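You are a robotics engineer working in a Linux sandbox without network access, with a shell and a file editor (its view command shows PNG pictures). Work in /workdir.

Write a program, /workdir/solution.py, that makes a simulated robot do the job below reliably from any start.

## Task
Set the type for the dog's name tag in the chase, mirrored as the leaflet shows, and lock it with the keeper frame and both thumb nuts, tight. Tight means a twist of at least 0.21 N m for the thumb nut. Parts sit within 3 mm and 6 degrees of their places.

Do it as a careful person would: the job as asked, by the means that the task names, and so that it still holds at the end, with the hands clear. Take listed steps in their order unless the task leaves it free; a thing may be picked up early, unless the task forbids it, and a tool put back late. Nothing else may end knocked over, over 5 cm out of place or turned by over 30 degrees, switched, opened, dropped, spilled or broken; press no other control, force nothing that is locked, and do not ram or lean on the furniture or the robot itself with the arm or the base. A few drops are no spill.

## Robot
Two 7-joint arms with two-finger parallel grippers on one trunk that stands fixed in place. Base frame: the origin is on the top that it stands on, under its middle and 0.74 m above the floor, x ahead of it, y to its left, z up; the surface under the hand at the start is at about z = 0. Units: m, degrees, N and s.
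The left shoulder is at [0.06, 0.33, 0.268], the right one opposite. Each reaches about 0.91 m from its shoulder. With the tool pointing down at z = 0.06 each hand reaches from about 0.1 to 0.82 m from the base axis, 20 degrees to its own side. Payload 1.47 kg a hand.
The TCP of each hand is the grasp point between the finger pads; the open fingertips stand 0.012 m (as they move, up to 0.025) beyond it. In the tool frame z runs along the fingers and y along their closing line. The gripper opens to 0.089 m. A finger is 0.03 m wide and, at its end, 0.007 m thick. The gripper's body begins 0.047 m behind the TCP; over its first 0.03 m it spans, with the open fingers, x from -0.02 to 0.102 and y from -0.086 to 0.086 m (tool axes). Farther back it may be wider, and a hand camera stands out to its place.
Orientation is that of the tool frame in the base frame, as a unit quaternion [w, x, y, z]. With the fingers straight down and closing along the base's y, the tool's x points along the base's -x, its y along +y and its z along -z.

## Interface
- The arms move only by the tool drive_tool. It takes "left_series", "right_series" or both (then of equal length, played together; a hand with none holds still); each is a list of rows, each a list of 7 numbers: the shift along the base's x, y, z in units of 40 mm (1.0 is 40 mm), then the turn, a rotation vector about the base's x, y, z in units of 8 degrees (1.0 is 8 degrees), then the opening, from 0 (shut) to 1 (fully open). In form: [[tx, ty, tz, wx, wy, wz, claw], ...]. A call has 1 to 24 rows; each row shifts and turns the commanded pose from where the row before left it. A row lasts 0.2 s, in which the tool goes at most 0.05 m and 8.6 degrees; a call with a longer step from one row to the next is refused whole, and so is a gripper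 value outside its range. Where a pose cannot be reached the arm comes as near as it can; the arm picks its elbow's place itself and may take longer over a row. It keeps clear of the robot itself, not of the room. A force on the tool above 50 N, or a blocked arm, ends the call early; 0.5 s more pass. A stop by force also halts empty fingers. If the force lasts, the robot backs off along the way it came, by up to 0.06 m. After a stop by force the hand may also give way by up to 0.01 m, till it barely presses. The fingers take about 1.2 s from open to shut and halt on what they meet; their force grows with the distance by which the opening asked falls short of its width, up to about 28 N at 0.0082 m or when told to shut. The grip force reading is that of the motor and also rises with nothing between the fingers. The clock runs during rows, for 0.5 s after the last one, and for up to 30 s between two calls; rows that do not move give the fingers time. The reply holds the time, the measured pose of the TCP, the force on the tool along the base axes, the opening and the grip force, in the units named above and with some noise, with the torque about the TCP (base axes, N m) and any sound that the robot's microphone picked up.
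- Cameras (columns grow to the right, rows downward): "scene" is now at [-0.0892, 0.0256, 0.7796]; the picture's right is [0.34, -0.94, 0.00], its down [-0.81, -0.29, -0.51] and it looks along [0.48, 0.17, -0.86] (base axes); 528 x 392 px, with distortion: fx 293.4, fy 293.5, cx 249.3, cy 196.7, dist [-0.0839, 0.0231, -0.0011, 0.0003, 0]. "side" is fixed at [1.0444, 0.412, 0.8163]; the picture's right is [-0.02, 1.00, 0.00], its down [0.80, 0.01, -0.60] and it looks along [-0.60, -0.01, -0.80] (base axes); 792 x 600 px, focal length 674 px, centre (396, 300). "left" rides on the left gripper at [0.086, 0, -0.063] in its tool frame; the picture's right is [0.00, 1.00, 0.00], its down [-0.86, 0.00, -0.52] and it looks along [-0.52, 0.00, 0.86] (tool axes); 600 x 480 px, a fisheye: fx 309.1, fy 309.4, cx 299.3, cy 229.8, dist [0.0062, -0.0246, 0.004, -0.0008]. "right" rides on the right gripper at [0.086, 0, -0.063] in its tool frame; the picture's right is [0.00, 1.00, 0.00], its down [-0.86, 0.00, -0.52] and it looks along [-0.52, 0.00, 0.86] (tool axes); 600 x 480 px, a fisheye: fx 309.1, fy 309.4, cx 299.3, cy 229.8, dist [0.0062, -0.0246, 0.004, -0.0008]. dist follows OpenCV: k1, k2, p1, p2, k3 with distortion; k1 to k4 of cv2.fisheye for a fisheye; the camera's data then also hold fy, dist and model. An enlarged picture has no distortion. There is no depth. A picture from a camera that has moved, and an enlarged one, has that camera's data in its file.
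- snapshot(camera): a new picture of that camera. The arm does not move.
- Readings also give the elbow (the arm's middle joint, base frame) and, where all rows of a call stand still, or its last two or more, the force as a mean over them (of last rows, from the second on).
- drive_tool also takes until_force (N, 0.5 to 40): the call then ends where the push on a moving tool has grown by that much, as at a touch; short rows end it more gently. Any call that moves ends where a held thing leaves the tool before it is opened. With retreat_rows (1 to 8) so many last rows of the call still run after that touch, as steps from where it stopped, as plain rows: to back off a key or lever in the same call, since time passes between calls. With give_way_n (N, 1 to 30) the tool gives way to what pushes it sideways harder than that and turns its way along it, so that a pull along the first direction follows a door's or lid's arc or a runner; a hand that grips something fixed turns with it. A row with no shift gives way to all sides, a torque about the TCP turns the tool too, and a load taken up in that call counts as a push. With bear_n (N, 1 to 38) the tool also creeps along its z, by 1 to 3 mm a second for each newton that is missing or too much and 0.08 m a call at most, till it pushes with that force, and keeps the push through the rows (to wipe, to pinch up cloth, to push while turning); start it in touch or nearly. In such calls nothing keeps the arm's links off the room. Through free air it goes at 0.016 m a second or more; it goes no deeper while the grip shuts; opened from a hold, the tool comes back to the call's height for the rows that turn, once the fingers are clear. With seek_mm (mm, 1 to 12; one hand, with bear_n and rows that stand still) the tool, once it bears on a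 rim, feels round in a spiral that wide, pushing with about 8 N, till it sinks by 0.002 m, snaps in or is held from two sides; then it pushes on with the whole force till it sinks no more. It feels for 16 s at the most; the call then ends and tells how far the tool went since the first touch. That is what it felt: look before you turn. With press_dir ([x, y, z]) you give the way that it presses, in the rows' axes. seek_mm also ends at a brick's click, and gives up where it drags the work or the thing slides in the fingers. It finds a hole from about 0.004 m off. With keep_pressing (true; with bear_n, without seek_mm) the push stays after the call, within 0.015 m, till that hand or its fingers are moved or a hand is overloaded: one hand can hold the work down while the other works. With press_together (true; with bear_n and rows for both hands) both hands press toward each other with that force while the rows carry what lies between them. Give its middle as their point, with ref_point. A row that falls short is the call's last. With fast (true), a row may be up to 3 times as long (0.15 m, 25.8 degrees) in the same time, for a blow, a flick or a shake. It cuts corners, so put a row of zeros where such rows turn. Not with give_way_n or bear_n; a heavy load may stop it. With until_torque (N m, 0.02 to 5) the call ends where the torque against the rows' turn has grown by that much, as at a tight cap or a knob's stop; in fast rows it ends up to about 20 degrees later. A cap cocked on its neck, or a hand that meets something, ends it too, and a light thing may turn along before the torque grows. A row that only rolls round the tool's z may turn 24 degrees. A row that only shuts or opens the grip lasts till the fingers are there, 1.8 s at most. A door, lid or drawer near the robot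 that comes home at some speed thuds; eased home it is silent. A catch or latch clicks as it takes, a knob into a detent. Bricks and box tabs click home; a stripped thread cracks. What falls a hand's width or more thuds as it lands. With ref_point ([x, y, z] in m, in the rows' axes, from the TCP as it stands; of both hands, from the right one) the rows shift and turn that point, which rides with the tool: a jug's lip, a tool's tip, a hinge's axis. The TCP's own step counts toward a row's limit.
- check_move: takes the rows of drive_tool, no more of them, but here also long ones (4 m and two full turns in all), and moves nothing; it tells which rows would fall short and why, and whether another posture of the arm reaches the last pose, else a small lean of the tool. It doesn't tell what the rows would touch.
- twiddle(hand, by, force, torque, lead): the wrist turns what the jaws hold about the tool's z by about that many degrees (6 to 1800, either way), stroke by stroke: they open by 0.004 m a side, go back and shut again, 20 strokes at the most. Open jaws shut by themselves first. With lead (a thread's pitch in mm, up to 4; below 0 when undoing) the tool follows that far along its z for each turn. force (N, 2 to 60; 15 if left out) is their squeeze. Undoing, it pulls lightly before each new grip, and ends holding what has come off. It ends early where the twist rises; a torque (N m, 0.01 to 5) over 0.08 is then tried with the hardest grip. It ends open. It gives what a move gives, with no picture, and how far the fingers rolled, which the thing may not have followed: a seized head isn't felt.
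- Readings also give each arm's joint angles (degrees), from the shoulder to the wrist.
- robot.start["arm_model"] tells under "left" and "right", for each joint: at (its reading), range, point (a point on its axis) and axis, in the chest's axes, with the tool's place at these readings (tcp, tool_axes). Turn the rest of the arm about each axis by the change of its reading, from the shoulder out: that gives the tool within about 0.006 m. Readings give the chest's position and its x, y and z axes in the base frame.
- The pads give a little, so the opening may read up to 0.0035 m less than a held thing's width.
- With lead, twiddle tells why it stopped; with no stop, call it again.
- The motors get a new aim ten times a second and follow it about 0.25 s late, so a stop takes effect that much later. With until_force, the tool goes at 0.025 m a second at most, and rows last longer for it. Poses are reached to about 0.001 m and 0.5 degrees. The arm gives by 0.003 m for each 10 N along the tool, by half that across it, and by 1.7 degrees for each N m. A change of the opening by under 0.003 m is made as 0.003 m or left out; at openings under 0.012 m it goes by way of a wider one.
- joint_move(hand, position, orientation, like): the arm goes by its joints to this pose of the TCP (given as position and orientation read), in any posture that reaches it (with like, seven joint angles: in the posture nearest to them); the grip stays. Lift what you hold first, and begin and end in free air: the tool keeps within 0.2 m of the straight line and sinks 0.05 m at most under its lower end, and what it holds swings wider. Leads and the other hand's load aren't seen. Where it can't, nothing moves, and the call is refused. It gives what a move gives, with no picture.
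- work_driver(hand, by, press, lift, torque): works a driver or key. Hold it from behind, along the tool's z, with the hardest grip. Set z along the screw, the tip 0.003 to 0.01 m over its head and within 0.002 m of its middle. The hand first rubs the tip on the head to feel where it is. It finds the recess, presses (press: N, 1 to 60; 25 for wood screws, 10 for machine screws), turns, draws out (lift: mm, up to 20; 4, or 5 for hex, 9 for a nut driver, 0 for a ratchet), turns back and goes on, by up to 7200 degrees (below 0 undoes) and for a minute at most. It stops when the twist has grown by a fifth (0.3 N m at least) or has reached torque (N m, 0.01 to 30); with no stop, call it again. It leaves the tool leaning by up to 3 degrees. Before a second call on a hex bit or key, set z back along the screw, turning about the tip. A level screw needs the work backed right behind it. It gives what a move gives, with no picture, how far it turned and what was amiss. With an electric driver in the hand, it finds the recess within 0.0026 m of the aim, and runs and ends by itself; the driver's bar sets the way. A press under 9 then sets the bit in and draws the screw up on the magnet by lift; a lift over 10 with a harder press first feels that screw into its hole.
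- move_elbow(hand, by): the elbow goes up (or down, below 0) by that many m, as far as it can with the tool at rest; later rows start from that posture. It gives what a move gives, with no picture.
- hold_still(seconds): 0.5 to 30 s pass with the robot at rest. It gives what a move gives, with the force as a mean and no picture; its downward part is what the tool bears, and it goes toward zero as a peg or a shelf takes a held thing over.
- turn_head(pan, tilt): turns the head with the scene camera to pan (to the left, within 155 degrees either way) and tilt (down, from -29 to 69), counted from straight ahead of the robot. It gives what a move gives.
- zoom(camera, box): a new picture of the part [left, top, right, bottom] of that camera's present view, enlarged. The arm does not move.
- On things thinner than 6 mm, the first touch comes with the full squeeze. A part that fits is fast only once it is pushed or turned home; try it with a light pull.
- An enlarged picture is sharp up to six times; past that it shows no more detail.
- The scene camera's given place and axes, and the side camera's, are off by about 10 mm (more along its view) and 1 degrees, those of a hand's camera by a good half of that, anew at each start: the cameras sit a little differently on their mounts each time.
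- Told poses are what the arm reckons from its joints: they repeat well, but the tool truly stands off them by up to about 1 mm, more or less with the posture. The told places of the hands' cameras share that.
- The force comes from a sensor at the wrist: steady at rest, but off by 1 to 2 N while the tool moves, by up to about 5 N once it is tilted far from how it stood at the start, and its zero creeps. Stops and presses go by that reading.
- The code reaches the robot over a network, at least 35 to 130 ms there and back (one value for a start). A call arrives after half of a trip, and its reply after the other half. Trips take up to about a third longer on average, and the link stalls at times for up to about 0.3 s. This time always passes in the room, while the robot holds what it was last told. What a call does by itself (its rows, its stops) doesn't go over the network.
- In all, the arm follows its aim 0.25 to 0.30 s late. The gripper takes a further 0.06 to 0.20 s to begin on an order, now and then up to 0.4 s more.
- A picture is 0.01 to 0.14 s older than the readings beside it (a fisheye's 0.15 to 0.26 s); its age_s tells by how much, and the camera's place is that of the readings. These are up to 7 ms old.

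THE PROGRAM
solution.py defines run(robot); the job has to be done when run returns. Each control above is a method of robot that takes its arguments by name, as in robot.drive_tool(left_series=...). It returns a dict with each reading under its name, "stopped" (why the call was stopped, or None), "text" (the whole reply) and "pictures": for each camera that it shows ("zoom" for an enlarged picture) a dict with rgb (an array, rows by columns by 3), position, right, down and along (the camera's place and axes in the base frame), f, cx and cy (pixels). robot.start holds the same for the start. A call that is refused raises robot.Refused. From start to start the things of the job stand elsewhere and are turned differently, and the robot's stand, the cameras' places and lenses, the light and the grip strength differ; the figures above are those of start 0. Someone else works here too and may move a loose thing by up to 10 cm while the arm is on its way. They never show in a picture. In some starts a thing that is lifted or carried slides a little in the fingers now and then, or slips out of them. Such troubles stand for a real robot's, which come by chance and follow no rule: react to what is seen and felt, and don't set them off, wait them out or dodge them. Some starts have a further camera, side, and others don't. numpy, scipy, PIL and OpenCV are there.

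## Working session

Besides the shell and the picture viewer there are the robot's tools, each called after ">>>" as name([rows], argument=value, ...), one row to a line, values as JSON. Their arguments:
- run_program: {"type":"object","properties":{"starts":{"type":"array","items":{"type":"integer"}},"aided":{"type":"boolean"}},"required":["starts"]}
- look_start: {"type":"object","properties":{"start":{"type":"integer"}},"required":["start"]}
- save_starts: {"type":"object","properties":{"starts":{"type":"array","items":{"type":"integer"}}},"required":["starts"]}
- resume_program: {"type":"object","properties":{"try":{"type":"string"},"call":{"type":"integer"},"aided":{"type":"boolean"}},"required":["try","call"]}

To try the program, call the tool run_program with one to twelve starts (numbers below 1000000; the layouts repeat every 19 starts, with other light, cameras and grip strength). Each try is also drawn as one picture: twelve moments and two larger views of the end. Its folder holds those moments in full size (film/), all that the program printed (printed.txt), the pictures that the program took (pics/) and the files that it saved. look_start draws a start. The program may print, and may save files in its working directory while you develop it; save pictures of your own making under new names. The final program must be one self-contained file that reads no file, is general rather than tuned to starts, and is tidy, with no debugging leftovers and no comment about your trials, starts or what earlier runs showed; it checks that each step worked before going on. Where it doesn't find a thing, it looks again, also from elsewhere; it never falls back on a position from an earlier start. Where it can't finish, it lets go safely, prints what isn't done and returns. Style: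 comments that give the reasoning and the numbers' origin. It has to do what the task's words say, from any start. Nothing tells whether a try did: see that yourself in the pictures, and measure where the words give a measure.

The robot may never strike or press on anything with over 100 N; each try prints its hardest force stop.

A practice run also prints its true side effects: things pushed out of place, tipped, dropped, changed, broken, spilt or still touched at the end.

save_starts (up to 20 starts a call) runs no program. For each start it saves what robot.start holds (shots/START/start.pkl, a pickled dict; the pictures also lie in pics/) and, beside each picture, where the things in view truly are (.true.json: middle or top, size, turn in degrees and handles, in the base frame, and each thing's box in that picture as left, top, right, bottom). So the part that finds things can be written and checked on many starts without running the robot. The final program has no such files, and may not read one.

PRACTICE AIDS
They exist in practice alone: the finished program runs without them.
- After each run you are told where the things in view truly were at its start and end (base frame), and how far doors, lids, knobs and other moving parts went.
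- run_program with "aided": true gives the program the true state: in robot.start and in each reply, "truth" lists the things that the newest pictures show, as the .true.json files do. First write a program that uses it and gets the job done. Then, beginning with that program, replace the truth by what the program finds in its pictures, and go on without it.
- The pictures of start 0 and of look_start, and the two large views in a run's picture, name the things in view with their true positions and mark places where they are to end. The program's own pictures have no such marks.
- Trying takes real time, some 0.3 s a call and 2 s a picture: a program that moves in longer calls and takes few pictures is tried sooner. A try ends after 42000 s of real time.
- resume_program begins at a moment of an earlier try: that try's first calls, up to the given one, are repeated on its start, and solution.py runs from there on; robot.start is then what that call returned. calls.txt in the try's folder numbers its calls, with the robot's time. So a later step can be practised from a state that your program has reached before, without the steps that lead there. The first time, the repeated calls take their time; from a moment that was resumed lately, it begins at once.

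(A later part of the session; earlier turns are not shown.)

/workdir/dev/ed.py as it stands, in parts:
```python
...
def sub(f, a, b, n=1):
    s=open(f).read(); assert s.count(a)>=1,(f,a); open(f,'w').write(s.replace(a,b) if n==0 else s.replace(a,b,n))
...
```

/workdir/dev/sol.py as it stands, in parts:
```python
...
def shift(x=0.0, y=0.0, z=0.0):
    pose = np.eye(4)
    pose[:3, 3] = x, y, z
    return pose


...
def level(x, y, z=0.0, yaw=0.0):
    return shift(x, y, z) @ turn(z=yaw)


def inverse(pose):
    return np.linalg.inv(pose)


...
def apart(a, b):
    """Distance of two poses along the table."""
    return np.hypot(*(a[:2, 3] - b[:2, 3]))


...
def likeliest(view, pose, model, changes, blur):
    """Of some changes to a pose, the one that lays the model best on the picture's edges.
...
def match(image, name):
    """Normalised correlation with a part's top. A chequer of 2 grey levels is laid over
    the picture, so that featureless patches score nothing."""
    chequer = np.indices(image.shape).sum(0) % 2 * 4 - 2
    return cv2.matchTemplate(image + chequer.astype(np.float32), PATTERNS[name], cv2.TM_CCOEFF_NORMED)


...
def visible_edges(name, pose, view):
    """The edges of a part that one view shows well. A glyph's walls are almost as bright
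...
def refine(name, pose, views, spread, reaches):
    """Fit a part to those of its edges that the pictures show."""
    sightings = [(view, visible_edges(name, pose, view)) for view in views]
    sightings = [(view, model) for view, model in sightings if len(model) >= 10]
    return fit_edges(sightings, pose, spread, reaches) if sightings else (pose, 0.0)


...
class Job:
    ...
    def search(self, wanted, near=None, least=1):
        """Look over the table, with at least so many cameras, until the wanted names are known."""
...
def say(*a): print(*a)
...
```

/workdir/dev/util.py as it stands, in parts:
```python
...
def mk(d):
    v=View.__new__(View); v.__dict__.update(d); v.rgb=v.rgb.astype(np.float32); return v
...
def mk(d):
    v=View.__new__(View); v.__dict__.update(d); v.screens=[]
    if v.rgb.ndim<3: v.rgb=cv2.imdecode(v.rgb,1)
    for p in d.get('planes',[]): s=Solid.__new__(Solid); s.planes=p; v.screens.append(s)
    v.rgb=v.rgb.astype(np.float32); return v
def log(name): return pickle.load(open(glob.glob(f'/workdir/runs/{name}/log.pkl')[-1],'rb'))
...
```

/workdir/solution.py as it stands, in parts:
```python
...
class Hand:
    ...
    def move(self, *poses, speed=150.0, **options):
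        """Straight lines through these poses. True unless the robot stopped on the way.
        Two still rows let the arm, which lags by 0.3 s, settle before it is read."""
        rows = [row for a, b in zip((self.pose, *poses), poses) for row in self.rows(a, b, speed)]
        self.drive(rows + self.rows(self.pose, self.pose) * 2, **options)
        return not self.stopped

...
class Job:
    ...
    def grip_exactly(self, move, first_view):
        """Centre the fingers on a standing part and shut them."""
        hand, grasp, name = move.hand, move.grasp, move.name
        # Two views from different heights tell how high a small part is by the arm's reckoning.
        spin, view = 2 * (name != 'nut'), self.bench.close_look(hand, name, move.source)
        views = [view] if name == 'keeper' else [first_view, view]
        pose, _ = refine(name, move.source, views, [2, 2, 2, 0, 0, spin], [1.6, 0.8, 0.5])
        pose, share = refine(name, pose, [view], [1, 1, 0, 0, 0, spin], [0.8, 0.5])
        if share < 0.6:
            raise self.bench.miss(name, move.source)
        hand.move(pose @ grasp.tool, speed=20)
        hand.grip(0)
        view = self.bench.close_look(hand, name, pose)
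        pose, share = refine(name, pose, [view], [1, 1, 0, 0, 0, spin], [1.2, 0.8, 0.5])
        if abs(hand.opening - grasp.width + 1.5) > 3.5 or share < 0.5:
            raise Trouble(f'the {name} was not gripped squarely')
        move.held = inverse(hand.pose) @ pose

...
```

```bash
cd /workdir && cat src/f_task.py
```

```text
# ---------------------------------------------------------------- the job

STEPS = [*((name, place_in_row(name)) for name in ROW), ('keeper', shift()),
         ('nut', shift(-STUD_X, 0, KEEPER_HEIGHT)), ('nut', shift(STUD_X, 0, KEEPER_HEIGHT))]
STROKE = 135  # of joint 7 either way; beyond it the arm would move its elbow
TWISTS = 0.4, 0.3, 0.25, 0.23  # N m, all above the 0.21 asked for


class Move:
    """One carry: which hand takes a part how, in which of its equal-looking poses, and
    where to. final tells the part's place from a spot on the way. Once the part is gripped,
    held is its pose in the tool frame."""

    def __init__(self, cost, hand, grasp, source, goal, final):
        self.cost, self.hand, self.grasp, self.name = cost, hand, grasp, grasp.name
        self.source, self.goal, self.final = source, goal, final
        self.held = None

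    @property
    def pose(self):
        return self.hand.pose @ self.held

    @property
    def load(self):
        return load_balls(self.name, self.held)

    @property
    def is_gripped(self):
        return self.held is not None and self.hand.opening > 6  # nothing held is under 14 mm wide

    def tool(self, pose):
        return pose @ inverse(self.held)


def pick_rise(name):
    return 130 if name == 'keeper' else RISE  # the long keeper has to fit into the picture


class Planner:
    """Chooses hand and grasp. A part that no upright grasp takes straight to its place
    (too far, too near the mast, hemmed in, hard to see) is first moved to a free spot."""

    def __init__(self, bench):
        self.bench, self.room, self.hands = bench, bench.room, bench.hands
        self.barred = []  # tool poses that the robot turned down

    def cheapest(self, hand, grasp, poses, solids, rise=RISE):
        best = np.inf, None
        for pose in poses:
            tool = pose @ grasp.tool
            if any(who is hand and is_near(tool, bad, 8, 8) for who, bad in self.barred):
                continue
            cost = self.room.access(hand, tool, grasp.fingers, grasp.load, solids, rise)
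            # A grasp that the hand is lined up for already is kept.
            cost += 8 * (not is_near(hand.pose, tool, 160, 12))
            best = min(best, (cost, pose), key=lambda option: option[0])
        return best

    def takes(self, name, pose, grasps, solids):
        """(cost, hand, grasp, pose) of each way to pick a part up, cheapest first."""
        turns = symmetries(name) if Part(name, pose).is_standing else [0]
        poses, options = [pose @ turn(z=angle) for angle in turns], []
        for hand, grasp in product(self.hands, grasps):
            cost, source = self.cheapest(hand, grasp, poses, solids, pick_rise(name))
            if cost < np.inf:
                options.append((cost + grasp.cost, hand, grasp, source))
        return sorted(options, key=lambda option: option[0])

    def direct(self, name, pose, place, solids):
        goals = [self.bench.chase @ place @ turn(z=angle) for angle in symmetries(name)]
        moves = []
        for cost, hand, grasp, source in self.takes(name, pose, setting_grasps(name), solids):
            more, goal = self.cheapest(hand, grasp, goals, solids)
            if more < np.inf:
                moves.append(Move(cost + more, hand, grasp, source, goal, True))
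        return min(moves, key=lambda move: move.cost, default=None)

    def onward(self, name, pose, place, solids):
        """The cost of the next carry from a spot: to the part's place, or nearer to upright."""
        if rank(pose) == 0:
            move = self.direct(name, pose, place, solids)
            return move.cost if move else np.inf
        grasps = [grasp for grasp in fallen_grasps(name, pose, solids) if rank(grasp.rest) < rank(pose)]
        return min([cost - 100 * rank(grasp.rest) for cost, _, grasp, _ in self.takes(name, pose, grasps, solids)],
                   default=np.inf)

    def free_spot(self, name, hand, grasp, place, solids):
        """A pose on bare table, near the chase, that this grasp can reach and the next can leave."""
        chase, best, tries = self.bench.chase, (np.inf, None), 0
        spots = sorted(apply(chase, grid(range(-330, 331, 55), range(-220, 221, 55), [0])),
                       key=lambda spot: np.linalg.norm(spot - chase[:3, 3]))
        for x, y, _ in spots:
            for yaw in range(0, 360, 30):
                spot = level(x, y, 0, yaw_of(chase) + yaw)
                pose = spot @ grasp.rest
                cost = self.cheapest(hand, grasp, [pose], solids)[0] if self.bench.is_bare(name, spot) else np.inf
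                if cost < min(best[0], 40):
                    tries += 1
                    cost += self.onward(name, pose, place, solids)
                    best = min(best, (cost, pose), key=lambda option: option[0])
            if best[0] < 70 or tries > 60:
                break
        return best[1]

    def choices(self, part, solids):
        """Yields lists of grasps for moving a part aside; the last has the fingers barely open."""
        if part.is_standing:
            yield fetching_grasps(part.name)
        for spare in (SPARE, 5):
            yield fallen_grasps(part.name, part.pose, solids + self.room.tall(), spare)

    def plan(self, part, place):
        name, solids = part.name, self.bench.solids(but=part)
        move = self.direct(name, part.pose, place, solids) if self.bench.is_plain(part) else None
        if move and move.cost < 90:
            return move
        for grasps in self.choices(part, solids):
            for cost, hand, grasp, source in self.takes(name, part.pose, grasps, solids)[:12]:
                if move and cost > move.cost - 50:
                    return move
                goal = self.free_spot(name, hand, grasp, place, solids)
                if goal is not None:
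                    return Move(cost, hand, grasp, source, goal, False)
        if move is None:
            self.barred.clear()  # what failed once is better than nothing
            self.bench.lose(name, part.pose, part)  # it may have been misread
            raise Trouble(f'no hand can take the {name} where it is')
        return move

    def viewpoints(self, spot, height):
        """A hand and up to three poses from which its camera sees a spot from different sides."""
        fingers, best = finger_balls(FULL_OPENING), (0, None, [])
        for hand in self.hands:
            options, chosen, worth = [], [], 0
            for lean, heading in product((0, 25, -25), range(0, 360, 30)):
                tool = level(*spot, 0, heading) @ turn(y=lean) @ shift(z=height) @ DOWN
                joints, eye = hand.kinematics.solve(tool), apply(tool, hand.mount[:3, 3])
                if (joints is not None and self.room.gap(hand, joints, fingers) > 12
                        and not any(s.hides(eye, np.array([[*spot, 20]]))[0] for s in MAST + self.room.furniture)):
                    options.append(((eye - [*spot, 0]) / np.linalg.norm(eye - [*spot, 0]), lean, tool))
            for _ in options[:3]:
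                # Sights 35 degrees apart will do; an upright hand is preferred.
                gains = [min([0.6, *(np.linalg.norm(sight - other[0]) for other in chosen)]) - abs(lean) / 250
                         for sight, lean, _ in options]
                chosen.append(options[np.argmax(gains)])
                worth += max(gains)
            best = max(best, (worth, hand, [tool for _, _, tool in chosen]), key=lambda option: option[0])
        return best[1:]


class Job:
    def __init__(self, robot):
        self.robot = robot
        self.hands = [Hand(robot, side) for side in ('left', 'right')]
        self.room = Room(self.hands)
        self.bench = Bench(robot, self.hands, self.room)
        self.planner = Planner(self.bench)
        self.move = None  # the carry under way
        self.doubt = False  # whether the set type may have been knocked
        self.undone = []

    # ------------------------------------------------------------ getting about

    def swing_to(self, hand, goal, load=np.zeros((0, 4))):
        """To a posture, round all that is tall; the other arm is parked first."""
        for other in self.hands:
            if other is not hand and not self.is_parked(other):
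                self.swing_to_alone(other, self.room.parked[other], np.zeros((0, 4)))
        self.swing_to_alone(hand, goal, load)

    def swing_to_alone(self, hand, goal, load):
        """The robot refuses to come within about 20 mm of itself. If it turns a way down,
        one with more room is tried; if there is none, one with less."""
        for room in (25, 50, 7):
            path = self.room.route(hand, goal, np.vstack([finger_balls(hand.opening), load]), room)
            say('  route', room, path and len(path))
            if path is not None:
                with suppress(self.robot.Refused):
                    for via in path:
                        for hop in hops(hand.kinematics, hand.joints, via):
                            self.hop(hand, hop)
                    return
        raise NoWay('there is no free way')

    def hop(self, hand, goal, halvings=2):
        """The robot finds no way for some joint moves, such as long turns of the wrist with
        a load. Their halves may do, and a quarter is short enough for a straight line."""
        try:
            hand.swing(goal)
        except self.robot.Refused:
            pose = hand.kinematics.forward(goal)[0]
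            if halvings:
                for joints in (hand.joints + goal) / 2, goal:
                    self.hop(hand, joints, halvings - 1)
            elif hand.can_move(pose):
                hand.move(pose, until_force=10)
            else:
                raise
        if hand.stopped:
            raise Trouble(hand.stopped)

    def is_parked(self, hand):
        return np.abs(hand.joints - self.room.parked[hand]).max() < 8

    def travel(self, hand, pose, load=np.zeros((0, 4))):
        if is_near(hand.pose, pose, 40, 20):
            if not hand.move(pose):
                raise Trouble(hand.stopped)
            return
        goal = hand.kinematics.solve(pose)
        if goal is None:
            raise NoWay('a pose is out of reach')
        self.swing_to(hand, goal, load)
        hand.rest()

    def get_ready(self):
        """Park the arms and calibrate their cameras."""
        for hand in self.hands:
            # Straight up first: the hands may start beside the easel, which is 265 high.
            if hand.pose[2, 3] < 340:
                hand.move(shift(z=340 - hand.pose[2, 3]) @ hand.pose)
        for hand in self.hands:
            hand.swing(self.room.parked[hand])
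            hand.rest()
        for hand in self.hands:
            if hand.calibrate() < 0.8 and hand.calibrate() < 0.6:
                raise Trouble('a hand camera does not show the fingers')
            hand.grip(FULL_OPENING)

    def locate_chase(self):
        """Find the chase roughly, then exactly from the handiest pose over it that shows it well."""
        self.bench.find_fixtures()
        fingers, options = finger_balls(FULL_OPENING), []
        for hand, heading in product(self.hands, (90, -90, 45, -45, 135, -135, 0, 180)):
            tool = self.bench.chase @ turn(z=heading) @ shift(-20, 0, 130) @ DOWN
            options.append((self.room.access(hand, tool, fingers, fingers, []) + heading % 90, hand, tool))
        for cost, hand, tool in sorted(options, key=lambda option: option[0]):
            with suppress(Trouble):
                if cost < np.inf:
                    self.travel(hand, tool)
                    return self.bench.fix_chase(hand)
        raise Trouble('no hand gets a clear look at the chase')

    def cameras(self):
        """Yields one camera after another, each from a place of its own: the parked hands
        look back at the robot's feet; with joint 6 raised they look out over the table."""
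        for change in ((0, 0), (0, -35), None, (25, -20), (-15, -20), (45, 0)):
            if change is None:
                self.swing_to(self.hands[-1], self.room.parked[self.hands[-1]])
                yield self.bench.head
                continue
            for hand in self.hands:
                goal = self.room.parked[hand] + [change[0], 0, 0, 0, 0, change[1], 0]
                if self.room.gap(hand, goal, finger_balls(FULL_OPENING)) > 12:
                    self.swing_to(hand, goal)
                    hand.grip(FULL_OPENING)
                    yield hand

    def search(self, wanted, near=None, least=1):
        """Look over the table, with at least so many cameras, until the wanted names are known."""
        bench, known, found = self.bench, self.bench.loose, []

        def complete():
            bench.loose = merged(known + sorted(found, key=lambda part: -part.score))
            sure = [part.name for part in bench.loose if part.score > SURE]
            return all(sure.count(name) >= wanted.count(name) for name in wanted)

        for count, camera in enumerate(self.cameras(), 1):
            for parts in bench.sightings(camera, near):
                found += parts
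                if near is not None and complete():
                    return
            if complete() and count >= least:
                return

    def survey(self):
        self.search([name for name, _ in STEPS], least=4)
        self.bench.fix_leaflet()
        self.bench.note_rest()

    def tour(self, spot, height):
        """Yields a hand at each of its viewpoints round a spot."""
        hand, tools = self.planner.viewpoints(spot, height)
        for tool in tools:
            try:
                self.travel(hand, tool)
            except Trouble:
                continue
            hand.grip(FULL_OPENING)
            yield hand

    def examine(self, name, spot):
        """Look round a spot for a part in any pose: from high up for things of its colour,
        then closely at each of them. Notes the part if it is one of them."""
        bench, views = self.bench, []
        for hand in self.tour(spot, 200):
            views.append(bench.look(hand))
            bench.take_in(views[-1], spot, but=name)
        bench.overviews += views
        if len(views) < 2:
            return False
        for point in suspects(name, views, spot, bench):
            wide, close = [], []
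            for hand in self.tour(point[:2], 200 if name == 'keeper' else 125):
                wide.append(bench.look(hand))
                close.append(bench.close_look(hand, name, shift(*point) @ inverse(centre_of(name)), 20))
            pose = locate(name, wide, close, point, bench) if len(wide) > 1 else None
            if pose is not None:
                if name == 'keeper' and pose[2, 2] < 0:  # it is alike on both faces
                    pose = pose @ shift(z=KEEPER_HEIGHT) @ DOWN
                part = Part(name, pose)
                if part.is_standing:
                    part.pose = level(*part.pose[:2, 3], part.pose[2, 3] * (name == 'keeper'), yaw_of(part.pose))
< truncated lines 316-433 >
...on what has dropped
            hand.grip(move.grasp.opening)
        hover, above, _ = approach(hand.pose, rise)
        hand.move(above, hover)

    # ------------------------------------------------------------ setting

    @staticmethod
    def bring(move, *poses):
        """Take the held part through some poses in free air."""
        if not move.hand.move(*[move.tool(pose) for pose in poses], until_force=5):
            raise Trouble(f'the {move.name} did not get over its place: {move.hand.stopped}')

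    def look_at_place(self, move, place, aside, low):
        """Bring the part beside its place, first to a hover and then down to a height of
        low, and measure the chase from both. Gives the chase's pose."""
        hand, bench, chase, views = move.hand, self.bench, self.bench.chase, []
        self.travel(hand, move.tool(chase @ shift(*aside, RISE) @ place), move.load)
        for height in (RISE, low):
            if views:
                self.bring(move, *[chase @ shift(*aside, z) @ place for z in (RISE, height)])
            self.check_hold(move)
            views.append(bench.chase_view(hand, Part(move.name, move.pose)))
            chase = bench.measure_chase(bench.chase, views, place[0, 3])
            say('  chase', P(chase))
        return chase

    def lower_into(self, move, chase, place, start, depth, force):
        """Lower the part from a height above its place till it touches, and try again a
        little aside if that is more than depth too high: the arm sticks by up to 0.5 mm."""
        hand = move.hand
        for i, (dx, dy) in enumerate([(0, 0), (0, 0), (-0.9, 0), (0, 0.9), (0, -0.9), (0.9, 0)]):
            over = chase @ shift(dx, dy, start) @ place
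            for _ in range(4):
                self.bring(move, over)
                if self.check_hold(move):
                    break
            give = {'give_way_n': 2} if i else {}
            hand.move(move.tool(chase @ shift(dx, dy, -depth) @ place), speed=12, until_force=force, **give)
            self.check_hold(move)
            miss = inverse(chase @ place) @ move.pose
            say('  in', bool(hand.stopped), P(miss), hand.force)
            if abs(miss[2, 3]) < depth and miss[2, 2] > np.cos(np.radians(1.5)):
                return
            hand.move(shift(z=start - miss[2, 3]) @ hand.pose, speed=30)
        raise Trouble(f'the {move.name} does not go into its place')

    def set_block(self, move, place):
        """Each block goes into the free part of the slot and is slid up to its neighbour."""
        hand, name = move.hand, move.name
        aside = 0.5 if name == ROW[-1] else 3.0
        chase = self.look_at_place(move, place, (3, 0), SLOT_DEPTH + 4)
        self.lower_into(move, chase, shift(aside) @ place, SLOT_DEPTH + 4, 2.5, 7)
        for _ in range(3 * (name != ROW[-1])):  # its foot may stick on the way
            hand.move(shift(*(chase[:3, :3] @ [-aside - 2, 0, 0.4])) @ hand.pose, speed=6, until_force=5)
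            say('  slid', bool(hand.stopped), P(inverse(place) @ inverse(chase) @ move.pose))
            aside = (inverse(chase @ place) @ move.pose)[0, 3]
            if aside < 1.3:
                break
        self.release(move)
        if not self.sits(hand, name, chase @ place):
            raise Trouble(f'the {name} does not sit in its place')

    def sits(self, hand, name, pose):
        """Whether a block stands at a pose, within the 3 mm and well within the 6 degrees allowed."""
        seen, share = pinpoint(name, pose, self.bench.close_look(hand, name, pose), 3)
        say('  set', name, P(inverse(pose) @ seen), round(share, 2))
        return share > 0.6 and is_near(seen, pose, 3, 4)

    def set_keeper(self, move, place):
        """The keeper would hide the chase, so that is measured from beside it."""
        hand, start = move.hand, BLOCK_HEIGHT - SLOT_DEPTH + 6
        chase = self.look_at_place(move, place, (0, 45), start)
        self.lower_into(move, chase, shift(-0.3) @ place, start, 2.5, 5)
        self.release(move, 100)
        seen, share = refine('keeper', chase @ place, [self.bench.look(hand)], [1, 1, 1, 0, 0, 1], [1.5, 0.8, 0.5])
        say('  set', P(inverse(chase @ place) @ seen), round(share, 2))
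        if share < 0.55 or not is_near(seen, chase @ place, 2.5, 2):
            raise Trouble('the keeper does not lie flat on the chase')

    def find_stud(self, move, place):
        """The stud's foot, from two pictures taken 40 mm apart with the nut in the hand."""
        hand, views = move.hand, []
        stud = self.bench.chase @ shift(place[0, 3])
        over = move.tool(self.bench.chase @ shift(z=36) @ place)
        self.travel(hand, shift(z=RISE - 36) @ over, move.load)
        for side in (-20, 20):
            hand.move(over @ shift(y=side))
            views.append(self.bench.look(hand, apply(stud, grid([-11, 11], [-11, 11], [6, STUD_HEIGHT + 2]))))
            stud, share = pinpoint('stud', stud, views[-1], 5)
            say('  stud', P(stud), round(share, 2))
        stud, share = refine('stud', stud, views, [2, 2, 3, 0, 0, 0], [1.2, 0.6, 0.3])
        say('  stud', P(stud), round(share, 2))
        if share < 0.6:
            raise Trouble('the stud is not seen clearly')
        return stud

    def set_nut(self, move, place):
        """The nut's bore slips 6.5 mm over the stud's tip before the thread takes."""
        stud = self.find_stud(move, place)
        on_tip = shift(z=STUD_HEIGHT - 6.5) @ turn(z=yaw_of(place))
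        self.lower_into(move, stud, on_tip, 11, 3, 4)
        move.held = None
        move.hand.roll(STROKE - move.hand.wound, 65, PITCH * (STROKE - move.hand.wound) / 360, give_way_n=2)
        self.screw_down(move.hand, move.grasp, stud)

    def resume_nut(self, part):
        """Screw down a nut that is found on its stud."""
        grasp, solids = standing_grasp('nut', 0), self.bench.solids()
        poses = [level(*part.pose[:3, 3], yaw) for yaw in symmetries('nut')]
        cost, nut, hand = min([(*self.planner.cheapest(hand, grasp, poses, solids), hand) for hand in self.hands],
                              key=lambda option: option[0])
        if cost == np.inf:
            raise Trouble('no hand can get at the nut on its stud')
        self.move, way = Move(cost, hand, grasp, nut, nut, True), approach(nut @ grasp.tool)
        hand.grip(grasp.opening)
        self.travel(hand, way[0])
        if not hand.move(*way, until_force=5):
            raise Trouble('the fingers met something on their way to the nut')
        self.screw_down(hand, grasp, level(*nut[:2, 3], CHASE_HEIGHT))

    def screw_down(self, hand, grasp, stud):
        """Run the nut down, six turns, and tighten it on the keeper.
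        Fingers that slip round the nut have given it all the twist they can; so twists are
        tried from high to low until the wrist feels one."""
        nut = hand.pose @ inverse(grasp.tool)

        def stroke(angle, spin, twist, **options):
            """Grip afresh and turn. The call starts with free fingers, which makes the twist
            that ends it a true one. They open by 2.5 mm a side only, to pass the end block."""
            nonlocal nut
            hand.grip(NUT_WIDTH + 5)
            if hand.wound + angle > STROKE + 10:
                hand.roll(-STROKE - hand.wound)
            nut = self.find_on_stud(hand, level(*nut[:3, 3], yaw_of(hand.pose)), stud)
            hand.move(nut @ grasp.tool, speed=20)
            hand.opening_asked = 0
            hand.roll(angle, spin, PITCH * angle / 360, until_torque=twist, **options)
            say('  stroke', P(inverse(stud) @ nut), twist, bool(hand.stopped), round(hand.wound), hand.torque)
            return bool(hand.stopped)

        tight = any(stroke(2 * STROKE, 65, 0.12, give_way_n=2) and any(stroke(60, 20, twist) for twist in TWISTS)
                    for _ in range(14))
        hand.grip(NUT_WIDTH + 5)
        nut = self.find_on_stud(hand, nut, stud)
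        say('  tight', tight, P(inverse(stud) @ nut))
        hand.move(shift(z=RISE) @ hand.pose)
        if not tight or nut[2, 3] - stud[2, 3] > KEEPER_HEIGHT + 2.5:
            self.undone.append('a thumb nut is on its stud but not tight')

    def find_on_stud(self, hand, nut, stud):
        """The nut's pose, seen from between the open fingers."""
        for reach in (2.5, 4):
            view = self.bench.close_look(hand, 'nut', nut, reach + 2)
            seen, share = refine('nut', nut, [view], [2, 2, 2, 0, 0, 0], [reach, 1.4, 0.8, 0.5])
            if share > 0.5 and apart(seen, stud) < 4:
                return seen
        raise Trouble('the nut is not on its stud')

    # ------------------------------------------------------------ the whole

    def recover(self):
        """After a trouble: put back what is still held, or else open, draw back and look anew."""
        move = self.move
        if move is None:
            return
        hand, self.doubt = move.hand, True
        hand.rest(6)  # fingers that have lost their load take 1.2 s to shut
        say('  recover', move.hand.opening, P(move.hand.pose))
        if move.is_gripped:
            hand.move(shift(z=max(CHASE_HEIGHT + 35 - move.pose[2, 3], 0)) @ hand.pose, speed=40)
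            self.put_down(move, move.source)
        else:
            self.bench.lose(move.name, hand.pose @ inverse(move.grasp.tool))
            if hand.pose[2, 3] < 110:
                self.release(move)
        self.move = None

    def inspect(self):
        """Check the set type, which a falling part may have knocked. From the first block
        that is out of place the row has to be set anew. Under the keeper it cannot move."""
        bench, blocks = self.bench, self.bench.placed()
        if 0 < len(blocks) <= len(ROW):
            unseen = blocks
            for hand in self.tour(np.mean([block.pose[:2, 3] for block in blocks], 0), 135):
                unseen = [block for block in unseen if not self.sits(hand, block.name, block.pose)]
                if not unseen:
                    break
            else:
                first = blocks.index(unseen[0])
                bench.loose += [block for block in blocks[first:] if block not in unseen]
                del bench.seated[first:]
        self.doubt = False

    def carry(self, part, place):
        """Take a part to its place, or to a spot on the way."""
        bench = self.bench
        self.move, view = move, _ = self.line_up(part, place)
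        say(part.name, move.hand.side, np.r_[move.grasp.tool[:3, 3], move.grasp.tool[:3, 2], move.grasp.width], round(move.cost), move.final, P(move.goal), move.goal[:3, 2])
        self.pick(part, move, view)
        try:
            if move.final:
                setter = {'keeper': self.set_keeper, 'nut': self.set_nut}.get(part.name, self.set_block)
                setter(move, inverse(bench.chase) @ move.goal)
                bench.seated.append(Part(part.name, place))
            else:
                self.put_down(move, move.goal)
        except NoWay:  # so that the next plan is another one
            ends = [move.source] if move.final else [move.source, move.goal]
            self.planner.barred += [(move.hand, pose @ move.grasp.tool) for pose in ends]
            raise
        self.move = None

    def adopt(self, name, place):
        """Go on with a part that has fallen into its own place. True if there is one."""
        for part in self.bench.named(name):
            there = inverse(self.bench.chase @ place) @ part.pose
            if name == 'nut':  # it rests on the thread's start 7.5 mm above its place
                fits = apart(there, shift()) < 3 and there[2, 3] < 9.5 and there[2, 2] > np.cos(np.radians(8))
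            else:
                fits = any(is_near(there, turn(z=angle), 2, 2.5) for angle in symmetries(name))
            if fits:
                self.bench.loose.remove(part)
                if name == 'nut':
                    self.resume_nut(part)
                self.bench.seated.append(Part(name, place))
                self.move = None
                return True
        return False

    def advance(self):
        """Do the next thing that the next step needs. False if its part cannot be found."""
        bench = self.bench
        self.recover()
        name, place = STEPS[len(bench.seated)]
        if bench.lost or not bench.named(name):
            lost, bench.lost = bench.lost or Part(name, bench.chase), None
            self.find(lost.name, lost.pose)
            return lost.name != name or bool(bench.named(name))
        if self.adopt(name, place):
            return True
        in_way = [part for part in bench.loose if bench.is_in_way(part) and part.name in dict(STEPS)]
        if in_way:  # from the row's free end
            part = max(in_way, key=lambda part: (inverse(bench.chase) @ part.pose)[0, 3])
            self.carry(part, place if part.name == name else dict(STEPS)[part.name])
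        elif self.doubt:
            self.inspect()
        else:
            self.carry(min(bench.named(name), key=lambda part: apart(part.pose, bench.chase @ place)), place)
        return True

    def work(self):
        """Go through the steps until one of them has failed too often or lacks its part."""
        seated, failures = self.bench.seated, [0] * len(STEPS)
        for _ in range(200):
            step = len(seated)
            if step == len(STEPS) or failures[step] >= 15:
                return
            try:
                failures[step] += 5 * (not self.advance())
            except (Trouble, self.robot.Refused, ValueError) as trouble:  # the last from a fit with too few edges
                print(f'{STEPS[step][0]}: {trouble}')
                failures[step] += 1

    def let_go(self):
        """Lower what is still held straight down till it touches, and open."""
        move = self.move
        if move and move.is_gripped:
            move.hand.move(shift(z=-move.pose[2, 3] - 15) @ move.hand.pose, until_force=4)
            self.release(move)

    def park(self):
        for hand in self.hands:
            self.swing_to(hand, self.room.parked[hand])

    def finish(self):
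        """Leave with empty hands, however far the job got."""
        for action in self.recover, self.let_go, self.park:
            try:
                action()
            except (Trouble, self.robot.Refused) as trouble:
                print(f'while clearing up: {trouble}')


def run(robot):
    job = Job(robot)
    try:
        job.get_ready()
        job.locate_chase()
        job.survey()
        job.work()
    except (Trouble, robot.Refused) as trouble:
        print(f'stopped: {trouble}')
    finally:
        job.finish()
    undone = [f'the {name} is not in its place' for name, _ in STEPS[len(job.bench.seated):]] + job.undone
    if undone:
        print('Not done: ' + '; '.join(undone))
    else:
        print('Done: the type is set and locked, and both nuts are tight.')
```

```bash
cd /workdir && grep -n "def likeliest" -A32 src/*.py | cut -d- -f3- ; cd dev && time python3 keep4.py
```

```text
src/a_core.py:198:def likeliest(view, pose, model, changes, blur):
    """Of some changes to a pose, the one that lays the model best on the picture's edges.
    blur (mm) suits the spacing of the changes."""
    if len(model) == 0:
        return pose
    normal = drawn(view, pose, model)[2]
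    sigma = max(blur * view.scale(apply(pose, model[:, :3].mean(0))), 0.8)
    smooth = cv2.GaussianBlur(np.log(view.rgb + 12), (0, 0), sigma)
    pixels = view.project(np.array([apply(pose @ change, model[:, :3]) for change in changes]))
    slope = sum(view.sample(pixels, np.gradient(smooth, axis=1 - k)) * normal[:, k, None] for k in (0, 1))
    return pose @ changes[np.tanh(8 * sigma * np.linalg.norm(slope, axis=2)).sum(1).argmax()]


def find_edges(view, pose, model, reach):
    """For each model point, the sharpest colour step within reach (mm) across its edge.
    Gives the pixels found, the edges' normals in the picture and which were found."""
    pixels, along, normal = drawn(view, pose, model)
    span = np.clip(reach * view.scale(apply(pose, model[:, :3].mean(0))), 2.0, 60.0)
    offsets = np.arange(-span - 2, span + 2.01, 0.25)
    across = pixels[:, None] + normal[:, None] * offsets[:, None]
    profile = np.mean([view.sample(across + k * along[:, None]) for k in range(-2, 3)], 0)
    slope = 4 * np.linalg.norm(gaussian_filter1d(profile, 4, axis=1, order=1), axis=2)
    rows, peak = np.arange(len(model)), 8 + slope[:, 8:-8].argmax(1)
    before, top, after = (slope[rows, peak + k] for k in (-1, 0, 1))
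    fine = np.clip(0.5 * (before - after) / np.minimum(before - 2 * top + after, -1e-6), -1, 1)
    # 2 grey levels a pixel stands clear of the cameras' grain.
    found = (top > 2) & (top >= before) & (top >= after)
    found &= view.shows(across[:, 0]) & view.shows(across[:, -1])
    return pixels + normal * (offsets[peak] + 0.25 * fine)[:, None], normal, found


def fit_edges(sightings, pose, spread, reaches):
    """Fit a pose to the edges in one or more (view, model) pairs.
042_start41 F 0. old -1.0 0.82 new [-1. -1. -1.] 0.81  
042_start42 - -51.35 old 0.4 0.93 new [0.3 0.4 0.3] 0.93  
042_start42 F 0. old -1.3 0.92 new [-1.3 -1.3 -1.3] 0.93  
042_start43 - 0. old -1.6 0.90 new [-1.6 -1.6 -1.6] 0.90  
042_start43 F 0. old -5.2 0.28 new [ -5.2  -9.  -12.3] 0.27  ??
042_start43 F 0. old -1.4 0.97 new [-1.4 -1.4 -1.4] 0.96  
042_start44 F 0. old -0.3 0.90 new [-0.3 -0.3 -0.3] 0.90  
042_start45 F 0. old 0.1 0.94 new [0.1 0.1 0.1] 0.94  
042_start46 F 0. old 0.2 0.89 new [0.2 0.2 0.2] 0.89  
042_start47 F 0. old -0.5 0.91 new [-0.5 -0.5 -0.5] 0.91  
042_start48 F 0. old -0.9 0.86 new [-0.9 -0.9 -0.9] 0.86  
042_start48 F 0. old -0.1 0.89 new [-0.1 -0.1 -0.1] 0.89  
042_start48 - 25. old -0.9 0.89 new [-0.9 -0.9 -0.9] 0.89  
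042_start48 F 0. old -1.5 0.96 new [-1.5 -1.5 -1.5] 0.96  
042_start48 F 0. old 0.2 0.90 new [-0.5 -0.5 -0.5] 0.90 <<< 
043_start48 F 0. old -0.8 0.90 new [-0.8 -0.8 -0.8] 0.90  
043_start49 F 0. old -0.7 0.89 new [-0.7 -0.7 -0.7] 0.89  
043_start50 F 0. old -1.1 0.87 new [-1.1 -1.1 -1.1] 0.87  
043_start51 F 0. old -0.8 0.91 new [-0.8 -0.8 -0.8] 0.91  
043_start52 - -26.35 old -0.9 0.90 new [-0.9 -0.9 -0.9] 0.90  
043_start52 F 0. old -1.5 0.92 new [-1.4 -1.4 -1.4] 0.93  
043_start53 F 0. old -1.0 0.84 new [-1. -1. -1.] 0.84  
043_start54 - 0. old -0.7 0.90 new [-0.7 -0.7 -0.7] 0.90  
043_start54 F 0. old -0.2 0.98 new [-0.9 -0.9 -0.9] 0.98 <<< 
043_start55 F 0. old -0.8 0.90 new [-0.8 -0.8 -0.8] 0.90  
045_start56 F 0. old -0.3 0.94 new [-0.3 -0.3 -0.3] 0.94  
045_start56 F 0. old -1.0 0.86 new [-2.1 -1.  -1. ] 0.85 <<< ??
045_start57 F 0. old 0.2 0.87 new [-1.7 -1.7 -1.7] 0.94 <<< 
045_start58 - 0. old -1.4 0.83 new [-1.4 -1.4 -1.4] 0.83  
045_start58 F 0. old -1.1 0.94 new [-1.1 -1.1 -1.1] 0.94  
045_start59 F 0. old -0.9 0.95 new [-0.9 -0.9 -0.9] 0.95  
045_start60 - -50. old 0.9 0.91 new [0.9 0.9 0.8] 0.91  
045_start60 F 0. old -1.2 0.91 new [-1.2 -1.2 -1.2] 0.91  
045_start61 - -51.35 old -0.1 0.99 new [-0.1 -0.1 -0.1] 0.99  
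045_start61 F 0. old -0.7 0.87 new [-0.7 -0.7 -0.7] 0.87  
045_start62 - 0. old -1.1 0.84 new [-1.1 -1.1 -1.1] 0.84  
045_start62 F 0. old -0.8 0.93 new [-0.8 -0.8 -0.8] 0.93  
045_start64 F 0. old -0.9 0.90 new [-0.9 -0.9 -0.9] 0.90  
045_start65 F 0. old -0.0 0.83 new [-1.7 -1.7 -1.7] 0.88 <<< 
045_start66 F 0. old -0.3 0.94 new [-0.3 -0.3 -0.3] 0.94  
045_start67 F 0. old -0.5 0.89 new [-0.5 -0.5 -0.5] 0.89  
047_start68 F 0. old -0.7 0.91 new [-0.7 -0.7 -0.7] 0.91  
047_start69 F 0. old -0.9 0.84 new [-0.9 -0.9 -0.9] 0.84  
047_start70 F 0. old -0.5 0.84 new [-0.5 -0.5 -0.5] 0.84  
047_start71 - -2.96 old 0.5 0.91 new [0.5 0.5 0.5] 0.91  
047_start71 F 0. old -0.3 0.32 new [ 2.4 -2.9  2.5] 0.30 <<< ??
047_start71 F 0. old -0.4 0.88 new [-0.4 -0.4 -0.4] 0.88  
047_start72 F 0. old -0.5 0.81 new [-0.5 -0.5 -0.5] 0.81  
047_start73 - 0. old -0.6 0.96 new [-0.6 -0.6 -0.6] 0.95  
047_start73 F 0. old -0.7 0.96 new [-0.7 -0.7 -0.7] 0.96  
047_start74 F 0. old -0.6 0.91 new [-0.6 -0.6 -0.6] 0.91  
047_start75 F 0. old -0.0 0.93 new [-0. -0. -0.] 0.93  
047_start76 F 0. old -0.6 0.93 new [-0.6 -0.6 -0.6] 0.93  
047_start77 - 0. old -0.6 0.85 new [-0.6 -0.6 -0.6] 0.85  
047_start77 F 0. old -0.5 0.90 new [-0.5 -0.5 -0.5] 0.90  
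047_start77 - 40. old -0.2 0.91 new [-0.2 -0.2 -0.2] 0.91  
047_start77 F 0. old -1.5 0.96 new [-1.5 -1.5 -1.5] 0.96  
047_start78 F 0. old -0.3 0.91 new [-0.3 -0.3 -0.3] 0.91  
047_start79 - -50. old 0.5 0.89 new [0.6 0.6 0.5] 0.89  
047_start79 F 0. old -0.5 0.92 new [-0.5 -0.5 -0.5] 0.92  
053_start91 F 0. old -1.0 0.87 new [-1. -1. -1.] 0.88  
053_start96 - 0. old -0.9 0.85 new [-0.9 -0.9 -0.9] 0.86  
053_start96 F 0. old 1.6 0.91 new [-1.7 -1.7 -1.7] 0.93 <<< 
053_start96 F 0. old 0.9 0.89 new [-1.4 -1.4 -1.4] 0.95 <<< 
real	0m10.523s
user	0m9.314s
sys	0m1.154s
```

```bash
cd /workdir/dev && cat > keep5.py <<'EOF'
from util import *
import re
def fit(g,v,search):
    p,_=refine('keeper',g,[v],[2,2,2,0,0,2],[1.6,.8,.5])
    if search:
        o=likeliest(v,p,visible_edges('keeper',p,v),[shift(x) for x in np.arange(-6,6.1,.4)],.3)
        if apart(o,p)>1.4: p=o
    return refine('keeper',p,[v],[1,1,0,0,0,2],[.8,.5])
n_all=0
for d in sorted(glob.glob('/workdir/runs/04[2357]_start*')+glob.glob('/workdir/runs/053*')):
    L=None; on=False
    for l in open(d+'/say.txt'):
        m=re.match(r'\[(\d+) \S+ L(\d+)\] +(.*)',l)
        if not m: continue
        n,t=int(m.group(2)),m.group(3)
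        if re.match(r'keeper (left|right)',t): on=True; fin='True' in t
        elif t.startswith('ADV'): on=False
        elif on and t.startswith('at grasp'):
            L=L or log(d.split('/')[-1]); v=mk(L[n-1][1]); g=level(*map(float,re.search(r'\(([^)]*)\)',t).group(1).split()))
            old,s0=fit(g,v,0); r=[fit(g@shift(k),v,1) for k in (0,-2.5,2.5)]
            xs=[(inverse(g)@p)[0,3] for p,s in r]; x0=(inverse(g)@old)[0,3]; n_all+=1
            if abs(x0-xs[0])>.3 or np.ptp(xs)>.5:
                print(d[-11:],'F' if fin else '-','old %.1f %.2f'%(x0,s0),'new',np.round(xs,1),'%.2f'%r[0][1],'<<<' if abs(x0-xs[0])>.5 else '','??' if np.ptp(xs)>.5 else '')
print(n_all)
EOF
python3 keep5.py; cat ed.py; cat final.py; grep -n "def apart" -A4 ../src/*.py
```

```text
042_start43 F old -5.2 0.28 new [-10.9 -14.8  -5.2] 0.29 <<< ??
042_start45 F old 0.1 0.94 new [ 0.1 -0.5  0.2] 0.94  ??
042_start48 F old -0.1 0.89 new [-0.1 -0.8 -0.8] 0.89  ??
042_start48 F old -1.5 0.96 new [-1.5 -1.5 -2.1] 0.96  ??
042_start48 F old 0.2 0.90 new [ 0.2 -0.5 -0.5] 0.90  ??
043_start54 F old -0.2 0.98 new [-0.2 -1.6 -1. ] 0.98  ??
045_start56 F old -1.0 0.86 new [-1.  -2.1 -2. ] 0.86  ??
045_start57 F old 0.2 0.87 new [-1.7 -1.7 -1.7] 0.94 <<< 
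045_start65 F old -0.0 0.83 new [-1.7 -1.7 -1.7] 0.87 <<< 
045_start67 F old -0.5 0.89 new [-0.5 -1.8 -0.5] 0.89  ??
047_start68 F old -0.7 0.91 new [-0.7 -1.6 -0.7] 0.91  ??
047_start71 F old -0.3 0.32 new [4.5 2.  4.4] 0.28 <<< ??
047_start71 F old -0.4 0.88 new [-0.4 -1.7 -0.4] 0.88  ??
047_start73 F old -0.7 0.96 new [-0.7 -1.5 -0.8] 0.96  ??
053_start96 F old 1.6 0.91 new [-1.7 -1.7 -1.7] 0.93 <<< 
053_start96 F old 0.9 0.89 new [-4.  -4.  -1.4] 0.93 <<< ??
64
import os
os.chdir('/workdir')
def sub(f, a, b, n=1):
    s=open(f).read(); assert s.count(a)>=1,(f,a); open(f,'w').write(s.replace(a,b) if n==0 else s.replace(a,b,n))
def cut(f, a, b, new):
    s=open(f).read(); i=s.index(a); j=s.index(b,i) if b else len(s); open(f,'w').write(s[:i]+new+s[j:])
A='src/a_core.py'; R='src/b_arm.py'; D='src/d_plan.py'; B='src/e_bench.py'; T='src/f_task.py'; F='src/e_fallen.py'; V='src/c_vision.py'
import glob,re,subprocess
s=''.join(open(f).read() for f in sorted(glob.glob('/workdir/src/*.py')))
s=re.sub(r'(?m)^ *say\(.*\n','',s); assert 'say(' not in s and not re.search(r'\bP\(',s)
open('/workdir/solution.py','w').write(s); compile(s,'solution.py','exec')
print(len(s.splitlines()),'lines; longest',max(map(len,s.splitlines())))
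print(subprocess.run('python3 -m pyflakes /workdir/solution.py',shell=True,capture_output=True,text=True))
../src/a_core.py:68:def apart(a, b):
../src/a_core.py-69-    """Distance of two poses along the table."""
../src/a_core.py-70-    return np.hypot(*(a[:2, 3] - b[:2, 3]))
../src/a_core.py-71-
../src/a_core.py-72-
```

```bash
cd /workdir/dev && cp -r ../src ../src_bak7 && python3 - <<'EOF'
from ed import *
sub(T,"""        pose, _ = refine(name, move.source, views, [2, 2, 2, 0, 0, spin], [1.6, 0.8, 0.5])
        pose, share = refine(name, pose, [view], [1, 1, 0, 0, 0, spin], [0.8, 0.5])
        say('  at grasp'""","""
        def fit(guess):
            rough, _ = refine(name, guess, views, [2, 2, 2, 0, 0, spin], [1.6, 0.8, 0.5])
            return refine(name, rough, [view], [1, 1, 0, 0, 0, spin], [0.8, 0.5])

        pose, share = fit(move.source)
        if name == 'keeper':
            # Few edges tell where it lies lengthwise, so a fit can settle on wrong ones. A search
            # overrules it, unless they differ only by the 1 mm between a wall's top and its foot.
            shifts = [shift(x) for x in np.arange(-6, 6.1, 0.4)]
            searched = fit(likeliest(view, move.source, visible_edges(name, move.source, view), shifts, 0.3))
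            if apart(searched[0], pose) > 1.4:
                pose, share = searched
        say('  at grasp'""")
EOF
cd /workdir && echo '{}' > dev/cfg.json && python3 dev/final.py && cp solution.py dev/final_v3.py && diff dev/final_v2.py dev/final_v3.py
```

```text
2322 lines; longest 118
CompletedProcess(args='python3 -m pyflakes /workdir/solution.py', returncode=1, stdout='', stderr='
python3.13: No module named pyflakes\n')
1961,1962c1961,1973
<         pose, _ = refine(name, move.source, views, [2, 2, 2, 0, 0, spin], [1.6, 0.8, 0.5])
<         pose, share = refine(name, pose, [view], [1, 1, 0, 0, 0, spin], [0.8, 0.5])
---
> 
>         def fit(guess):
>             rough, _ = refine(name, guess, views, [2, 2, 2, 0, 0, spin], [1.6, 0.8, 0.5])
>             return refine(name, rough, [view], [1, 1, 0, 0, 0, spin], [0.8, 0.5])
> 
>         pose, share = fit(move.source)
>         if name == 'keeper':
>             # Few edges tell where it lies lengthwise, so a fit can settle on wrong ones. A search
>             # overrules it, unless they differ only by the 1 mm between a wall's top and its foot.
>             shifts = [shift(x) for x in np.arange(-6, 6.1, 0.4)]
>             searched = fit(likeliest(view, move.source, visible_edges(name, move.source, view), shifts, 0.3))
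>             if apart(searched[0], pose) > 1.4:
>                 pose, share = searched
```

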